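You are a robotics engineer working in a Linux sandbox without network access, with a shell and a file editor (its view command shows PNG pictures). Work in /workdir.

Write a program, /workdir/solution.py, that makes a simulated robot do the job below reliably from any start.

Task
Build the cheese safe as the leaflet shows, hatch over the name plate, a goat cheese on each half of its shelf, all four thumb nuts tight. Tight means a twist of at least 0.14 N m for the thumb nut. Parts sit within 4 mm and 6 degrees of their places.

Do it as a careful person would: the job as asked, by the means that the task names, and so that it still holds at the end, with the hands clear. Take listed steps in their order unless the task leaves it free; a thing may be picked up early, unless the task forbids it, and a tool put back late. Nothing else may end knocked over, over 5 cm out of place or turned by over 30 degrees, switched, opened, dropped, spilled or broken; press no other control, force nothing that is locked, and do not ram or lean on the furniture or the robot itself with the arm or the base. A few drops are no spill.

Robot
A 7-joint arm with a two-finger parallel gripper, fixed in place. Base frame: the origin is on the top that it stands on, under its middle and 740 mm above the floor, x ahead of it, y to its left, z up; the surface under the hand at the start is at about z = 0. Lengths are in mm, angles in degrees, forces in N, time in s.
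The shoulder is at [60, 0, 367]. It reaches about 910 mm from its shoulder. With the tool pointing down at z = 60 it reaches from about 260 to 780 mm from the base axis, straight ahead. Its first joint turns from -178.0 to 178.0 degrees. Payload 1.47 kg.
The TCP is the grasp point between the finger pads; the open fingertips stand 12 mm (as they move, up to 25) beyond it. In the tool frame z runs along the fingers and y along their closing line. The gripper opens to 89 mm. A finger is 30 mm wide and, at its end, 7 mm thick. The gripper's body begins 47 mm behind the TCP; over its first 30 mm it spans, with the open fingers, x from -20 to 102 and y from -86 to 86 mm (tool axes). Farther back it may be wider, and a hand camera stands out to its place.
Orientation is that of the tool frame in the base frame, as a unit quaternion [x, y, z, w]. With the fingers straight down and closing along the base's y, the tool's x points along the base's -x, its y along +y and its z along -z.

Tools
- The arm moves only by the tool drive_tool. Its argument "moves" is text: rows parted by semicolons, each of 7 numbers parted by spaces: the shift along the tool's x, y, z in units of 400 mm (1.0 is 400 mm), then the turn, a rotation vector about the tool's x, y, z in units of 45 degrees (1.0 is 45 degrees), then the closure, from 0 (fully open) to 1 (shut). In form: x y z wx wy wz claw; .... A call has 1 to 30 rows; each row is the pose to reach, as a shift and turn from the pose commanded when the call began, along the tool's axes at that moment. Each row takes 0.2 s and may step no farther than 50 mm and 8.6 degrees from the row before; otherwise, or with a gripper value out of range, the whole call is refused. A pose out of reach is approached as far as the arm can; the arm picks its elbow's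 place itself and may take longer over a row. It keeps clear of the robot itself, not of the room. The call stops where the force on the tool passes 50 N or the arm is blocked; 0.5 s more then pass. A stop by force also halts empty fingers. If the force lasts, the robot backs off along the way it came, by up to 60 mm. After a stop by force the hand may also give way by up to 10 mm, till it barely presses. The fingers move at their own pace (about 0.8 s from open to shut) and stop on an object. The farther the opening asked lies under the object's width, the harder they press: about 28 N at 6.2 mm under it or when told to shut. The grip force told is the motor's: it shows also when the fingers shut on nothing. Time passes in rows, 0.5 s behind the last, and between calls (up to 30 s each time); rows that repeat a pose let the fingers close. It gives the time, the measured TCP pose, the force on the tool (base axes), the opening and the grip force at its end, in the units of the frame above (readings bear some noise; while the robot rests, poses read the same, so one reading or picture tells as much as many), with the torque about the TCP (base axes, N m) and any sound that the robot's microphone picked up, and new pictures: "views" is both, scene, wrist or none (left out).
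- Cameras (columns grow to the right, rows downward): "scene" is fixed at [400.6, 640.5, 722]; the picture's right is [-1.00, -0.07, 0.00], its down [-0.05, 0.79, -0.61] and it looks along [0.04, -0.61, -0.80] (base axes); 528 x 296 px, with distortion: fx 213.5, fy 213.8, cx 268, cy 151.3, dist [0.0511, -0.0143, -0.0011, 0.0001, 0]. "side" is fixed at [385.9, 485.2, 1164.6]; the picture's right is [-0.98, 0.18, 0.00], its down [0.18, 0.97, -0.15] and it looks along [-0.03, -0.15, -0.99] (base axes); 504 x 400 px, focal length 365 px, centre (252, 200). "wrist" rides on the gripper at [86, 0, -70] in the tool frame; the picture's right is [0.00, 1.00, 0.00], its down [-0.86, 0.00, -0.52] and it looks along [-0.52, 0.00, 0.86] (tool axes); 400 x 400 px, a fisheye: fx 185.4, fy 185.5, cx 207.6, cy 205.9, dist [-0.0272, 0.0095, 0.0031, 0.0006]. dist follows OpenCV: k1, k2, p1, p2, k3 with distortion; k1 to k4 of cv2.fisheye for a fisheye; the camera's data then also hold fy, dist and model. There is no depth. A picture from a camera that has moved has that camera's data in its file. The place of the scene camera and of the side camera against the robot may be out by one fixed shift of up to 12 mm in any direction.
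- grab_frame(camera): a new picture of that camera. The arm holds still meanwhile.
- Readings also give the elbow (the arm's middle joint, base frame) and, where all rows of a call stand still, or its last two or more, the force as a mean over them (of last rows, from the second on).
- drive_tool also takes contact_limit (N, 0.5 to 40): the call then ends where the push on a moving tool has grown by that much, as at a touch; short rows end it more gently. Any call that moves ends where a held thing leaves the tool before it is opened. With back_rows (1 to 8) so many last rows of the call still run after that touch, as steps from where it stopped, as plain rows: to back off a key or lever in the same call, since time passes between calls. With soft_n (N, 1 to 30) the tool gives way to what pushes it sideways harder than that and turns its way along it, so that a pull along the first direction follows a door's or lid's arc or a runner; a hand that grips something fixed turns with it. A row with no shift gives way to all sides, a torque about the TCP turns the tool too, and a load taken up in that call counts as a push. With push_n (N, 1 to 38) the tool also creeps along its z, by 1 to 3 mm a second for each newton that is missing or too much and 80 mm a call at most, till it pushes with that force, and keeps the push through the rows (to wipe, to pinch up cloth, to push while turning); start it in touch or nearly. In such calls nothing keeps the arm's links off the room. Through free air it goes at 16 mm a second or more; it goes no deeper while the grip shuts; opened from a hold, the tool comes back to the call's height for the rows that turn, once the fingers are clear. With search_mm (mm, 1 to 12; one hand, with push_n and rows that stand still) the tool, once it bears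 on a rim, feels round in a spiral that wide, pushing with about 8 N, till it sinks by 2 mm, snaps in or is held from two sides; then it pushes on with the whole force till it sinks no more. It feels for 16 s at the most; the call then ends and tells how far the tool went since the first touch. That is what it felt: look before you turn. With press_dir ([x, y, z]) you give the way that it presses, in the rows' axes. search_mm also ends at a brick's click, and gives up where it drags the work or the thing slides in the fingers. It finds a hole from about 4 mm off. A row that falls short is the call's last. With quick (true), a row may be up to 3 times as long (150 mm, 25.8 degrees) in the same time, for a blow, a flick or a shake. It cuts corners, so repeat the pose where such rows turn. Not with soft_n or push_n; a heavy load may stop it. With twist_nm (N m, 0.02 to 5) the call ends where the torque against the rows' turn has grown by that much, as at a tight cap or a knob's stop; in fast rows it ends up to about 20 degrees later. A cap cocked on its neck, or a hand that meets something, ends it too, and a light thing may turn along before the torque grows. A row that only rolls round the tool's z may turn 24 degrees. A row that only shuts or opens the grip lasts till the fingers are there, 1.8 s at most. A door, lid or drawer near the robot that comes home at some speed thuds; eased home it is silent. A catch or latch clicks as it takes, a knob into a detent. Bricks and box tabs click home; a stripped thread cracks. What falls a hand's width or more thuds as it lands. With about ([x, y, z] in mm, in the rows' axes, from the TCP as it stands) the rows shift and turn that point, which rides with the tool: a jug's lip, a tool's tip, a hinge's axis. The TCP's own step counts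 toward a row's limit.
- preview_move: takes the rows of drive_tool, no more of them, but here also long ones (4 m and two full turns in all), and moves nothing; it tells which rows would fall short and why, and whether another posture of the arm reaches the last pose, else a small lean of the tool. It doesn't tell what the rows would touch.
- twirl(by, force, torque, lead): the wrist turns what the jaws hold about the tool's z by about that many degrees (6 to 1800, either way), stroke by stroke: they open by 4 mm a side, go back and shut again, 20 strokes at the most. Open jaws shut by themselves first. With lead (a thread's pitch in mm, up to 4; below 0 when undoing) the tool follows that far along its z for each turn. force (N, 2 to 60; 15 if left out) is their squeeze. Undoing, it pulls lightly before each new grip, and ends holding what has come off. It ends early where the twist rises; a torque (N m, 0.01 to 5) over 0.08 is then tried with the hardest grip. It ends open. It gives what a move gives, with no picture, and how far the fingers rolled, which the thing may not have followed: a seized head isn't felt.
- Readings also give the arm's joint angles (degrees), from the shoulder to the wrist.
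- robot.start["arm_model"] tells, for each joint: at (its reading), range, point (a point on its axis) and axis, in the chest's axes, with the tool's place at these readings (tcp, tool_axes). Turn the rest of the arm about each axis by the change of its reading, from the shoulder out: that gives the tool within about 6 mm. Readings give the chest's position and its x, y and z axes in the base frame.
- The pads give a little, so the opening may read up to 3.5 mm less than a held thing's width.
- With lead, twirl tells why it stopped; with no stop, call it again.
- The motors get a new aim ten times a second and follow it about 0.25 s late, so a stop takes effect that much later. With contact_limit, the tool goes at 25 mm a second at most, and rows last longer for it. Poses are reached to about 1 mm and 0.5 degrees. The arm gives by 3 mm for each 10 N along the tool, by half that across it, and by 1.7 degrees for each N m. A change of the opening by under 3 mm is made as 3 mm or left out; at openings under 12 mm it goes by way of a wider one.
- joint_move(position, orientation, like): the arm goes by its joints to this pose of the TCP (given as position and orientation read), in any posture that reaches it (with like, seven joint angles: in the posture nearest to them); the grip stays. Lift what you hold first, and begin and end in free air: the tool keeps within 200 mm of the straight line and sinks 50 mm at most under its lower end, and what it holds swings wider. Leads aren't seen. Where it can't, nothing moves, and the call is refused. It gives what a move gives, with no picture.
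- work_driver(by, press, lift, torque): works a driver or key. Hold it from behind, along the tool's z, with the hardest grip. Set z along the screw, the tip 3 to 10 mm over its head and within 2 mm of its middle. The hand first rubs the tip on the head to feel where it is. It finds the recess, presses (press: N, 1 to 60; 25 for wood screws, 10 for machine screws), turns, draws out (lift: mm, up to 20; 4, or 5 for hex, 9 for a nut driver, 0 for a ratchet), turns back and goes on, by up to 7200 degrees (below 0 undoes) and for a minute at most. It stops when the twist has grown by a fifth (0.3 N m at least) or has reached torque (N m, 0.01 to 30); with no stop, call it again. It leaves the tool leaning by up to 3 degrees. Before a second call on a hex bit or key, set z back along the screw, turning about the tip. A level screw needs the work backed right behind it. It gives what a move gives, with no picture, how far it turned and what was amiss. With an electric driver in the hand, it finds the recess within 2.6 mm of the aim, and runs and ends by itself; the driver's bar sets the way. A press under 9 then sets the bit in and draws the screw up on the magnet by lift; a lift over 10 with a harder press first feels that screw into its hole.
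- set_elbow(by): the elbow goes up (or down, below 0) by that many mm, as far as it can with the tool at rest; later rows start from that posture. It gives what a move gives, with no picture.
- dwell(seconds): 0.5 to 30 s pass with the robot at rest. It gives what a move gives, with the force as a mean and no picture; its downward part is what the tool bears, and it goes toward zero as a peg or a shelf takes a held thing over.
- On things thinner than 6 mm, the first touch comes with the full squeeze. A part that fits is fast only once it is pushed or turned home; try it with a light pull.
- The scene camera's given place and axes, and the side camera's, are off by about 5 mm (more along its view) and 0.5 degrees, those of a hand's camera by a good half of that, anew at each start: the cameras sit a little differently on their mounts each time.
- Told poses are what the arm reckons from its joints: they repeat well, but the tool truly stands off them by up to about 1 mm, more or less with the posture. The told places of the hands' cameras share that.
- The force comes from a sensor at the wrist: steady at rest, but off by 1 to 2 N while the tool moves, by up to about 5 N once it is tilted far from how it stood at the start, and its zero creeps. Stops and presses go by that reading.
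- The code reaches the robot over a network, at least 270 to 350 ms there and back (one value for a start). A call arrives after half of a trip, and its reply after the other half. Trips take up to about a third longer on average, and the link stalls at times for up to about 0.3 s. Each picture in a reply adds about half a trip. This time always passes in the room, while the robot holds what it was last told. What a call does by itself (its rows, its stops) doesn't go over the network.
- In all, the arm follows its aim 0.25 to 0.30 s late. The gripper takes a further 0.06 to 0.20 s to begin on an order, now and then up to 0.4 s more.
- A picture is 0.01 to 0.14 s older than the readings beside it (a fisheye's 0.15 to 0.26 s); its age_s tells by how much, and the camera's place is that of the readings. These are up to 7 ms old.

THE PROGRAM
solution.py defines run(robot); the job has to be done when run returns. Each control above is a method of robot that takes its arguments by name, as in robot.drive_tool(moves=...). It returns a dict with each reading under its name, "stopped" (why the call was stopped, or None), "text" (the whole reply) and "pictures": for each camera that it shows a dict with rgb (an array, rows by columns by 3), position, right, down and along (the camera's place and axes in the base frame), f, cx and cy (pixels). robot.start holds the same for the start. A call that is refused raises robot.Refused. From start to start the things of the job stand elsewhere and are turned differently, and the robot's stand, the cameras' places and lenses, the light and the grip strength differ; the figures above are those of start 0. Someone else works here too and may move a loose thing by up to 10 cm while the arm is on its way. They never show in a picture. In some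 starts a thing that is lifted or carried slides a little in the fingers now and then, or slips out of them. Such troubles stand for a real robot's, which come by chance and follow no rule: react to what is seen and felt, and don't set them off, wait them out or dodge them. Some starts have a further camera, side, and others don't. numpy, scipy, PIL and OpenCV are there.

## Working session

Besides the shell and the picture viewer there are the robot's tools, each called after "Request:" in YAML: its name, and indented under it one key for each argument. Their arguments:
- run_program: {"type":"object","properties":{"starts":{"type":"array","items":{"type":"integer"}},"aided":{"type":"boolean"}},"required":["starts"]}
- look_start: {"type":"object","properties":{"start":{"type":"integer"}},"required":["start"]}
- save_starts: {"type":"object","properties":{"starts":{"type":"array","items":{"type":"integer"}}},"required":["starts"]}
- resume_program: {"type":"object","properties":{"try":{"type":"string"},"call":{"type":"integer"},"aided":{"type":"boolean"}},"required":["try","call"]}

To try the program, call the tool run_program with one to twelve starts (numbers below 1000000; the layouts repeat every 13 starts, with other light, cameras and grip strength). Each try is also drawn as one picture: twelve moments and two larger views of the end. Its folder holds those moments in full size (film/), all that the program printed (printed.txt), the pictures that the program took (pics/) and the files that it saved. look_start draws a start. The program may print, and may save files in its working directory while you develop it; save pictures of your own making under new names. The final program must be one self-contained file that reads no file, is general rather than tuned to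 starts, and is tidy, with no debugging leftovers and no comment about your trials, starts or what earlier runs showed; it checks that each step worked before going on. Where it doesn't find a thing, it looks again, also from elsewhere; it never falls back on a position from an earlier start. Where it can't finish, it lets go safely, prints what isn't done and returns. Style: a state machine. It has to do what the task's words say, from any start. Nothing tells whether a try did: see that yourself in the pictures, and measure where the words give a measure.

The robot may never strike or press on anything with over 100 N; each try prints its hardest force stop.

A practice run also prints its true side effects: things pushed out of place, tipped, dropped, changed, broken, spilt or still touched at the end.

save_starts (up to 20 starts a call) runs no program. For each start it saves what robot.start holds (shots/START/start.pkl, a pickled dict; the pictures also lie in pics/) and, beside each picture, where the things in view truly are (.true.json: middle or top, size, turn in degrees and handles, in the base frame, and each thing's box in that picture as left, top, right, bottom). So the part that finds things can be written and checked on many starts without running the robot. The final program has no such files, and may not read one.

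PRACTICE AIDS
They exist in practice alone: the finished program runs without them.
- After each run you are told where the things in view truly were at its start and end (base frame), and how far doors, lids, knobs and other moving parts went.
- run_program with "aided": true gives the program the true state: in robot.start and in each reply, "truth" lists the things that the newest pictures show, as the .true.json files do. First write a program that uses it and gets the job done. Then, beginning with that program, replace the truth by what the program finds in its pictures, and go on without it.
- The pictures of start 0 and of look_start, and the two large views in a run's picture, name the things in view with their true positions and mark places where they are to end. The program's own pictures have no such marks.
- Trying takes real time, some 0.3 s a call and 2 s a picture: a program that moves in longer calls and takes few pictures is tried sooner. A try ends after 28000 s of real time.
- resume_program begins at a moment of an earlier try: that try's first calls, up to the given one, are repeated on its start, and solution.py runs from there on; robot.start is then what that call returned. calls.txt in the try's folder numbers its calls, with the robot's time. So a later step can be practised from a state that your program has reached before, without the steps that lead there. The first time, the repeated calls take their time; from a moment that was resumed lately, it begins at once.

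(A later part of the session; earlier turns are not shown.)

```bash
cd /workdir; python3 -c "
from PIL import Image
import glob
im=Image.open('runs/035_start133/film.png'); print(im.size)
for f in sorted(glob.glob('runs/035_start133/film/*')): print(f, Image.open(f).size)
"; sed -n 1,15p runs/035_start133/calls.txt; grep -c . runs/035_start133/calls.txt; grep -n twirl runs/035_start133/calls.txt | head -40
```

```text
(1280, 1000)
runs/035_start133/film/00_0s.png (640, 400)
runs/035_start133/film/01_69s.png (640, 400)
runs/035_start133/film/02_249s.png (640, 400)
runs/035_start133/film/03_477s.png (640, 400)
runs/035_start133/film/04_826s.png (640, 400)
runs/035_start133/film/05_1127s.png (640, 400)
runs/035_start133/film/06_1709s.png (640, 400)
runs/035_start133/film/07_2331s.png (640, 400)
runs/035_start133/film/08_2879s.png (640, 400)
runs/035_start133/film/09_3374s.png (640, 400)
runs/035_start133/film/10_4165s.png (640, 400)
runs/035_start133/film/11_4740s.png (640, 400)
1 1.0 s drive_tool
2 2.5 s drive_tool
3 4.6 s joint_move
4 6.2 s joint_move
5 7.8 s joint_move
6 10.2 s joint_move
7 12.2 s joint_move
8 13.8 s joint_move
9 15.7 s joint_move
10 17.3 s joint_move
11 17.6 s grab_frame
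12 20.0 s joint_move
13 20.4 s grab_frame
14 22.8 s joint_move
15 23.1 s grab_frame
2423
1894:1894 3138.7 s twirl
1896:1896 3205.0 s twirl
1898:1898 3217.9 s twirl
2009:2009 3505.9 s twirl
2011:2011 3569.3 s twirl
2013:2013 3590.7 s twirl
2015:2015 3603.6 s twirl
2129:2129 3890.1 s twirl
2131:2131 3956.2 s twirl
2133:2133 3968.8 s twirl
2263:2263 4281.3 s twirl
2265:2265 4349.4 s twirl
2267:2267 4411.0 s twirl
2269:2269 4479.7 s twirl
2271:2271 4510.5 s twirl
2273:2273 4523.5 s twirl
```

```bash
cd /workdir; python3 -c "
from PIL import Image, ImageDraw
import glob
S=list(range(132,143))
for k,part in enumerate((S[:4],S[4:8],S[8:])):
    M=Image.new('RGB',(1280,400*len(part)),'white')
    for i,s in enumerate(part):
        im=Image.open(f'runs/035_start{s}/film.png').convert('RGB')
        M.paste(im.crop((0,600,1280,1000)),(0,400*i))
        ImageDraw.Draw(M).text((5,400*i+380),str(s),fill='red')
    M.save(f'/tmp/end035_{k}.png')
"
```

```text
(no output)
```

View /tmp/end035_0.png

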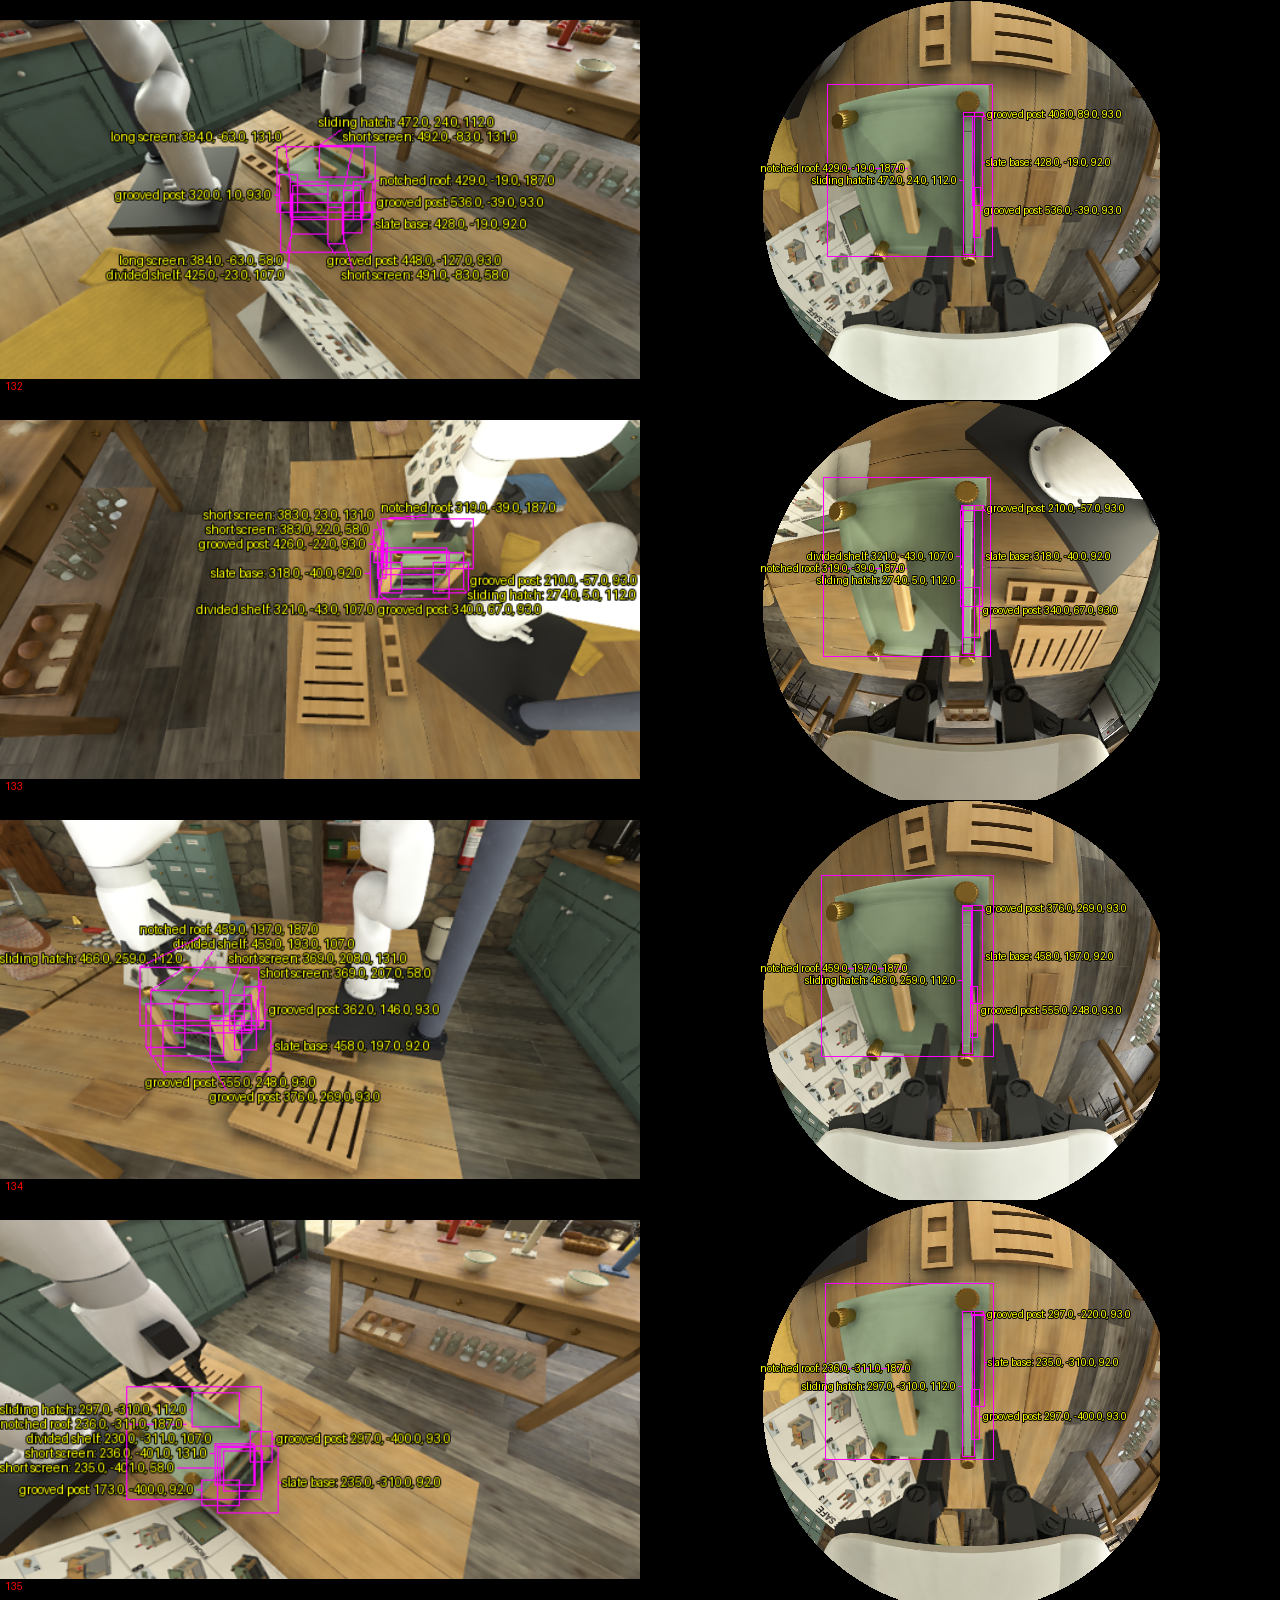

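View /tmp/end035_1.png

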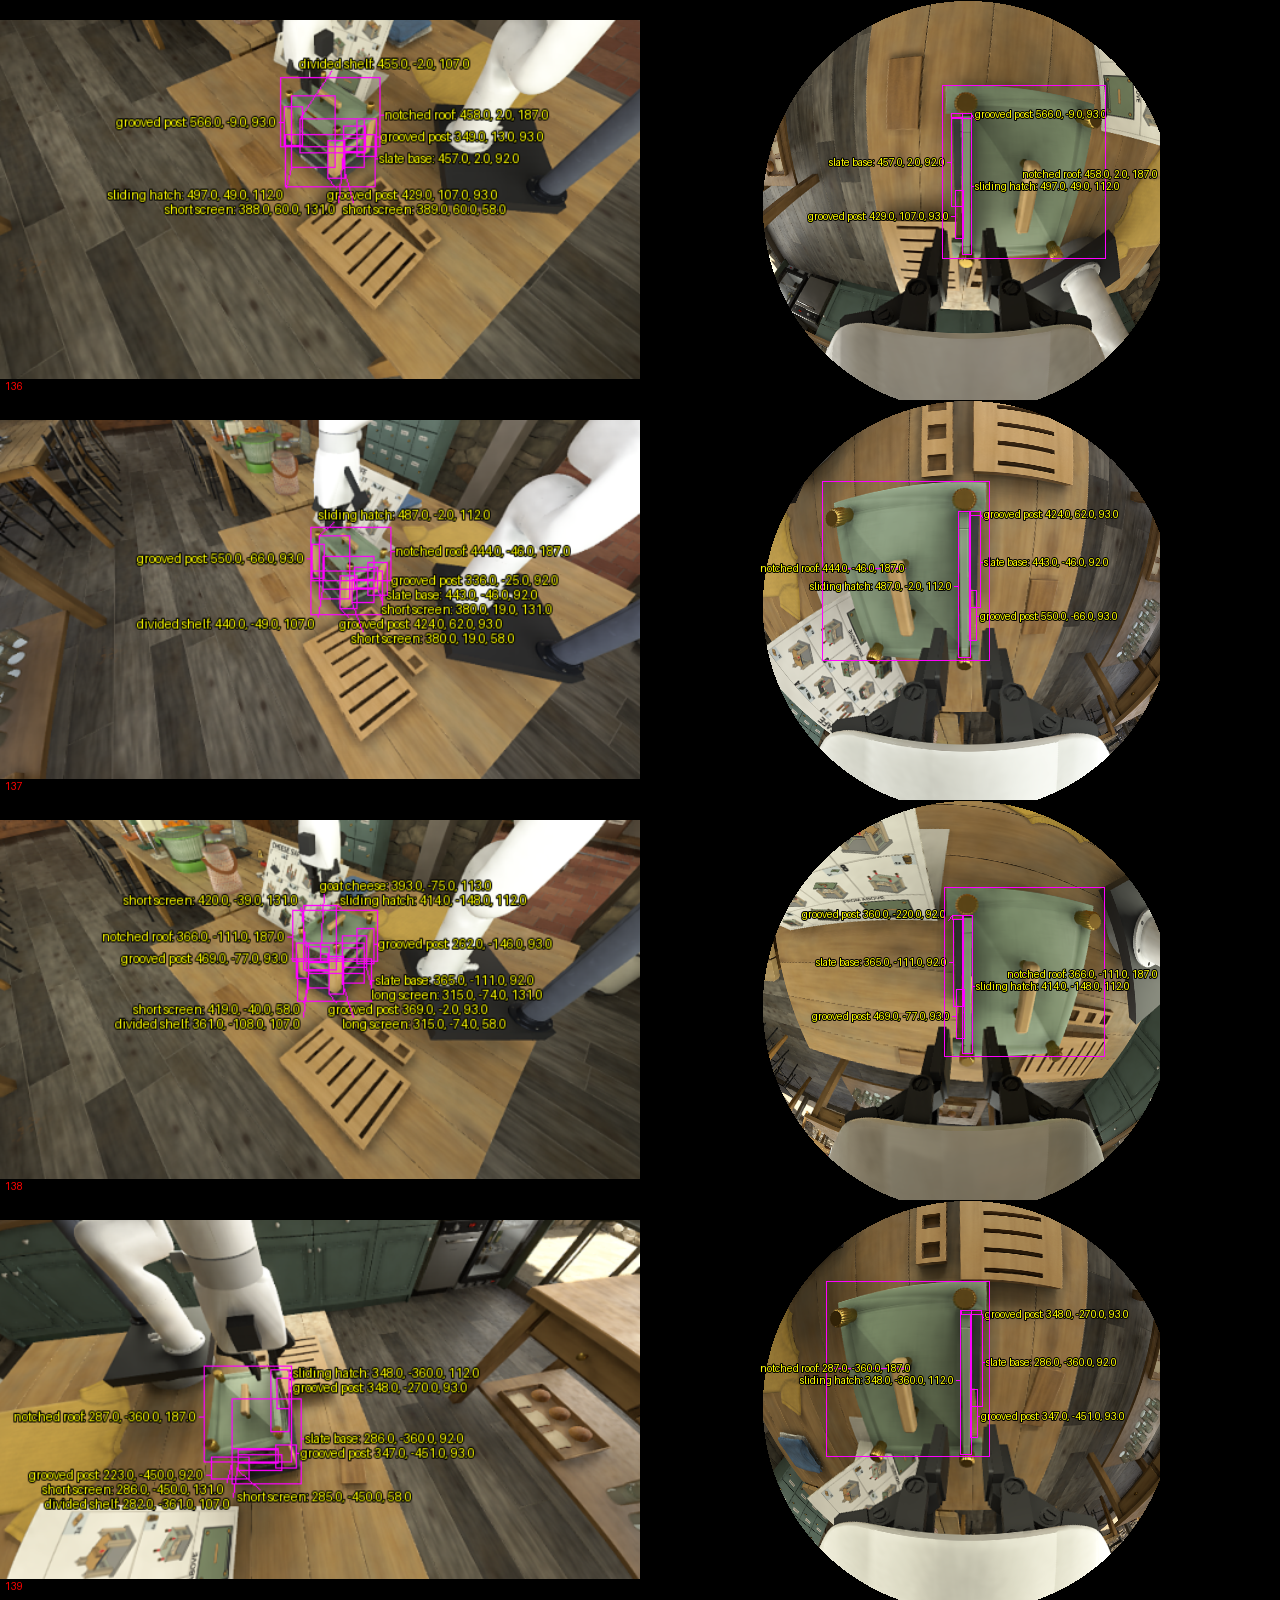

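View /tmp/end035_2.png

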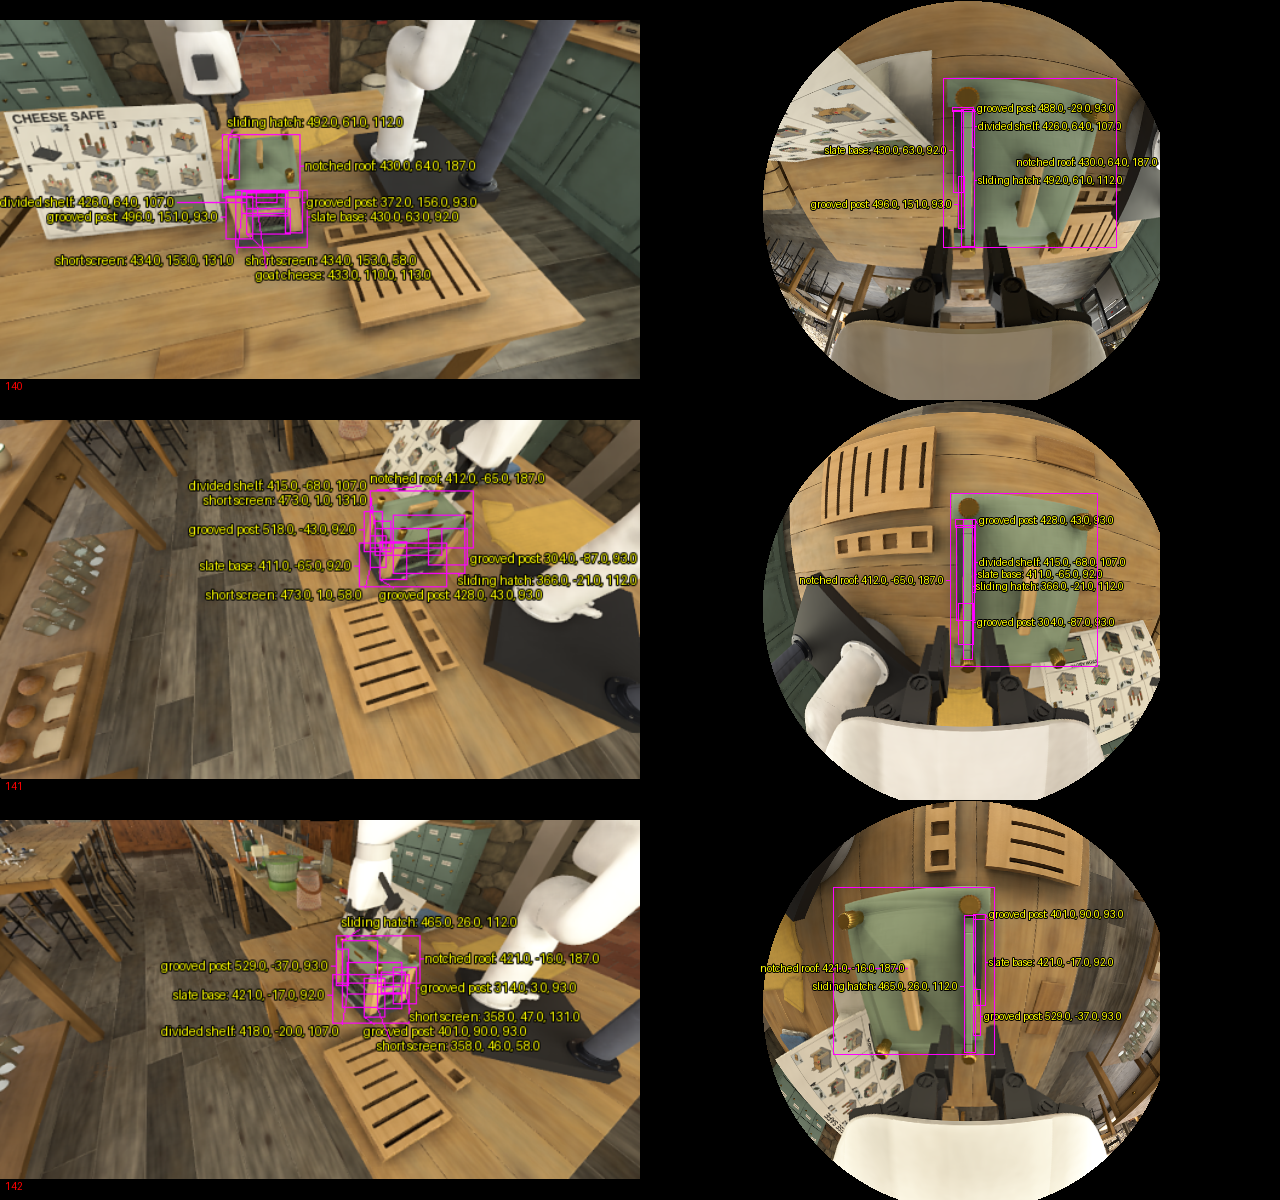

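```bash
cd /workdir; grep -n -i "shelf" solution.py | head -40; echo; grep -n -i -E "twirl|TIGHT|torque" solution.py | head -40
```

```text
255:POST_HEIGHT, SCREEN_HEIGHT, HATCH_HEIGHT, SHELF_PLATE, ROOF_PLATE = 145.0, 66.0, 174.0, 8.0, 10.0
312:def shelf_shape():
313:    s, x, y, back, front = Shape('shelf', 6), 74.4, 46.4, 66.0, -57.0
314:    s.box(-94, 94, -y, y, 0, SHELF_PLATE)
315:    s.box(-x, x, front, back, 0, SHELF_PLATE)
317:             (-94, -y), (-x, -y)], 0, SHELF_PLATE)
319:    s.prism(rectangle(-5.6, 5.6, -40, 40), SHELF_PLATE, 33)
404:BASE, POST, SHELF, ROOF, NUT, CHEESE = base_shape(), post_shape(), shelf_shape(), roof_shape(), nut_shape(), cheese_shape()
408:PLATES = {SHELF: SHELF_PLATE, ROOF: ROOF_PLATE}
864:    SHELF: [(SHELF, LEVEL, [8, 33], 360, LEVEL)],
1355:    if shape is SHELF:
1356:        return grasps_from_above(SHELF, [(0, y, 38) for y in (-20, 0, 20)], (90, -90), range(-50, 51, 10), 12, 28,
1383:    if shape is SHELF:
1384:        return fitting_grasps(SHELF) + [Grasp(SHELF, flat(0, 0, yaw) @ by_tips(-lean / 12, SHELF_PLATE + 2.5, 0, lean, 80), 80, 89, 1 + abs(lean) / 15)
1409:    For the shelf and the roof: the shut fingers just over the plate, to press on it."""
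1668:FIXTURES = (BASE, ROOF, SHELF, RACK, TRAY, LEAFLET, BOARD)
1671:SEEN = {BASE: 0.4, RACK: 0.35, ROOF: 0.4, SHELF: 0.4, POST: 0.5, CHEESE: 0.5, NUT: 0.55, LONG_SCREEN: 0.35, SHORT_SCREEN: 0.35, HATCH: 0.35}
1918:    """The shelf between the posts, or the roof onto the rods."""
1970:    shelf, top = DECK + SCREEN_HEIGHT, SOCKET_FLOOR + POST_HEIGHT
1971:    upper = shelf + SHELF_PLATE
1981:            [Job('shelf', SHELF, shift(z=shelf), top)],
2290:        if not all(self.room.one(shape) for shape in (BASE, ROOF, SHELF, RACK)):
2293:            calibrate(views, [thing for thing in self.room.things if thing.shape in (BASE, ROOF, SHELF, TRAY)])
2330:        for things, detours in ((filter(self.shut_in, self.loose_parts([SHELF, ROOF, *SMALL_PARTS])), True), (parts, False), (parts, True)):
2358:        """Measures the safe from where the hand will hold the shelf or the roof, which then hides it."""

1211:            tightest, arm_tightest, cramped = FAR, FAR, math.inf
1217:                tightest, arm_tightest = min(tightest, room), min(arm_tightest, things.arm_room(balls, tool, opening, grasp))
1218:                if not good[i] or tightest < LEAST_ROOM or arm_tightest < ARM_ROOM:
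1222:                    cost = 0.3 * detour + cramped + 3 * max(0, 1 - tightest / 8) + 2 * max(0, 1 - arm_tightest / 35)
1461:        self.wrench = np.r_[reply['force'], reply['wrist_torque']]
1535:    def twirl(self, **arguments):
1536:        self._call(self.robot.twirl, **arguments)
1545:        """The twist by which the tool gives to a force and a torque, these in the room's axes."""
2002:State = enum.Enum('State', 'SURVEY INSPECT ORIENT CHOOSE LOCATE SIGHT GRASP DRAG CARRY GAUGE INSERT THREAD TIGHTEN RELEASE CHECK RECOVER PARK SEEK RETIRE DONE')
2006:TIGHT, LEAST_TIGHT = 0.2, 0.17  # N m, the second for a weak grip; the task asks for 0.14
2478:        return State.TIGHTEN
2480:    def tighten(self):
2485:            arm.twirl(by=180 if felt else 1800, force=20, torque=TIGHT if rolled < 3200 else LEAST_TIGHT, lead=PITCH)
2487:            felt += 'torque' in (arm.stopped or '')
2493:            raise Trouble('the nut does not get tight')
```

```bash
cd /workdir; sed -n 2478,2600p solution.py; grep -n -E "open\(|pickle|imwrite|truth|np\.load|np\.save" solution.py
```

```text
        return State.TIGHTEN

    def tighten(self):
        """Runs the nut down its rod, until the wrist has twice felt it take the twist."""
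        arm, height, seated = self.arm, self.arm.tool[2, 3], (self.plan.goal.place @ inverse(self.held))[2, 3]
        felt = rolled = 0
        for _ in range(24):
            arm.twirl(by=180 if felt else 1800, force=20, torque=TIGHT if rolled < 3200 else LEAST_TIGHT, lead=PITCH)
            rolled += max(arm.rolled, 150)
            felt += 'torque' in (arm.stopped or '')
            if felt == 2 or rolled > 5000:
                break
            height = max(height - PITCH * arm.rolled / 360, seated - 2)
            arm.move(shift(z=height - arm.tool[2, 3]) @ arm.tool)
        if not felt:
            raise Trouble('the nut does not get tight')
        return State.RELEASE

    def release(self):
        goal, thing, put = self.plan.goal, self.thing, self.plan.put
        self.held, self.way = None, put.empty
        thing.pose, thing.carrier = standing(thing.shape, goal.frame @ goal.rest).pose, goal.carrier
        self.room.things.append(thing)
        self.arm.grip(put.grasp.opening)
        self.withdraw()
        if goal.job:
            return State.CHECK
        self.setbacks[thing] += 1
        return State.CHOOSE

    def check(self):
        """Looks whether the part has stayed in its place; if in doubt, from more sides."""
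        thing, job, views = self.thing, self.plan.goal.job, [self.arm.look()]
        for more in (0, 2):
            views = self.look_at(thing.middle, CRUISE, more, views)
            if self.room.in_place(thing, views):
                job.part = thing
                return State.CHOOSE
        raise Trouble(f'the {job.name} is not in its place')

    def recover(self):
        """Backs the hand out. What it still holds is tried again or put down, what it has lost is looked for."""
        arm, thing = self.arm, self.thing
        self.setbacks[thing] += 1
        self.sighted = self.sighted and thing.shape in PLATES
        arm.attempt(arm.tool)
        if self.held is not None and not self.plan.pick.grasp.firm:
            return State.RELEASE
        if self.held is not None and self.holds():
            if self.way and not arm.attempt(shift(z=8) @ arm.tool, step=1, contact_limit=8) and thing.shape is NUT:
                return State.RELEASE
            self.withdraw(step=8)
            return State.CARRY if self.setbacks[thing] % 3 >= 1 else State.PARK
        lost = self.held is not None
        if lost:
            self.drop()
        if self.way:
            arm.grip(max(arm.opening, self.plan.pick.grasp.opening))
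            self.withdraw(step=8)
        return State.SEEK if lost else State.CHOOSE if thing and self.oriented else State.INSPECT

    def drop(self):
        """Takes a lost load to be back where it came from, in its goal, or else on the table under the hand."""
        thing, plan, here = self.thing, self.plan, self.arm.tool @ self.held
        if np.linalg.norm((here - plan.pick.place)[:2, 3]) < 30:
            thing.pose = plan.pick.place
        elif np.linalg.norm((here - plan.goal.place)[:2, 3]) < 30:
            thing.pose, thing.carrier = standing(thing.shape, plan.goal.frame @ plan.goal.rest).pose, plan.goal.carrier
        else:
            thing.pose, thing.carrier = shift(*(here - plan.pick.place)[:2, 3]) @ plan.pick.place, None
        self.room.things.append(thing)
        self.held, thing.fallen = None, True

    def park(self):
        """Plans to put the load down, so that it can be taken anew."""
        thing = self.thing
        places = self.standing_places(thing) + self.lying_places(thing)
        if thing.shape in PLATES:
            places.append([Goal(None, None, levelled(self.plan.pick.place), LEVEL, 0)])
        if self.setbacks[thing] < 2 * MOST_SETBACKS and self.reroute(itertools.chain(*places)):
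            return State.CARRY
        return State.RETIRE

    def seek(self):
        """Looks from higher up for a thing that is not where it was; failing that, over the whole table."""
        thing = self.thing
        self.setbacks[thing] += 0.5
        views = self.look_at(thing.middle, CRUISE, 3)
        if views and self.room.refind(thing, views):
            return State.CHOOSE
        if views and thing.carrier:
            thing.carrier = None
            if self.room.refind(thing, views):
                return State.CHOOSE
        print(f'the {thing.shape.name} is lost from sight')
        self.room.things.remove(thing)
        return State.SURVEY

    def retire(self):
        """Lets go, takes the hand away and says how things stand."""
        arm = self.arm
        try:
            if self.held is not None:
                arm.attempt(shift(z=-lowest(arm.tool, arm.opening, self.load)) @ arm.tool, step=4, contact_limit=3)
                arm.grip(self.plan.pick.grasp.opening)
                self.held, self.way = None, None
                arm.move(arm.tool @ shift(z=-BACK_OFF))
            self.withdraw()
            arm.attempt(shift(z=max(0, CRUISE + 60 - lowest(arm.tool, arm.opening))) @ arm.tool)
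        except Trouble as trouble:
            print(f'retire: {trouble}')
        undone = [job.name for step in self.steps for job in step if not job.part]
        print('not done: ' + ', '.join(undone) if undone else 'the cheese safe is built')
        return State.DONE


def standing(shape, T):
    """The thing at that pose, with a post's z axis taken upward."""
    return Thing(shape, T @ POST.mirrors[1] if shape is POST and T[2, 2] < -0.5 else T)


def run(robot):
    Builder(robot).run()
```

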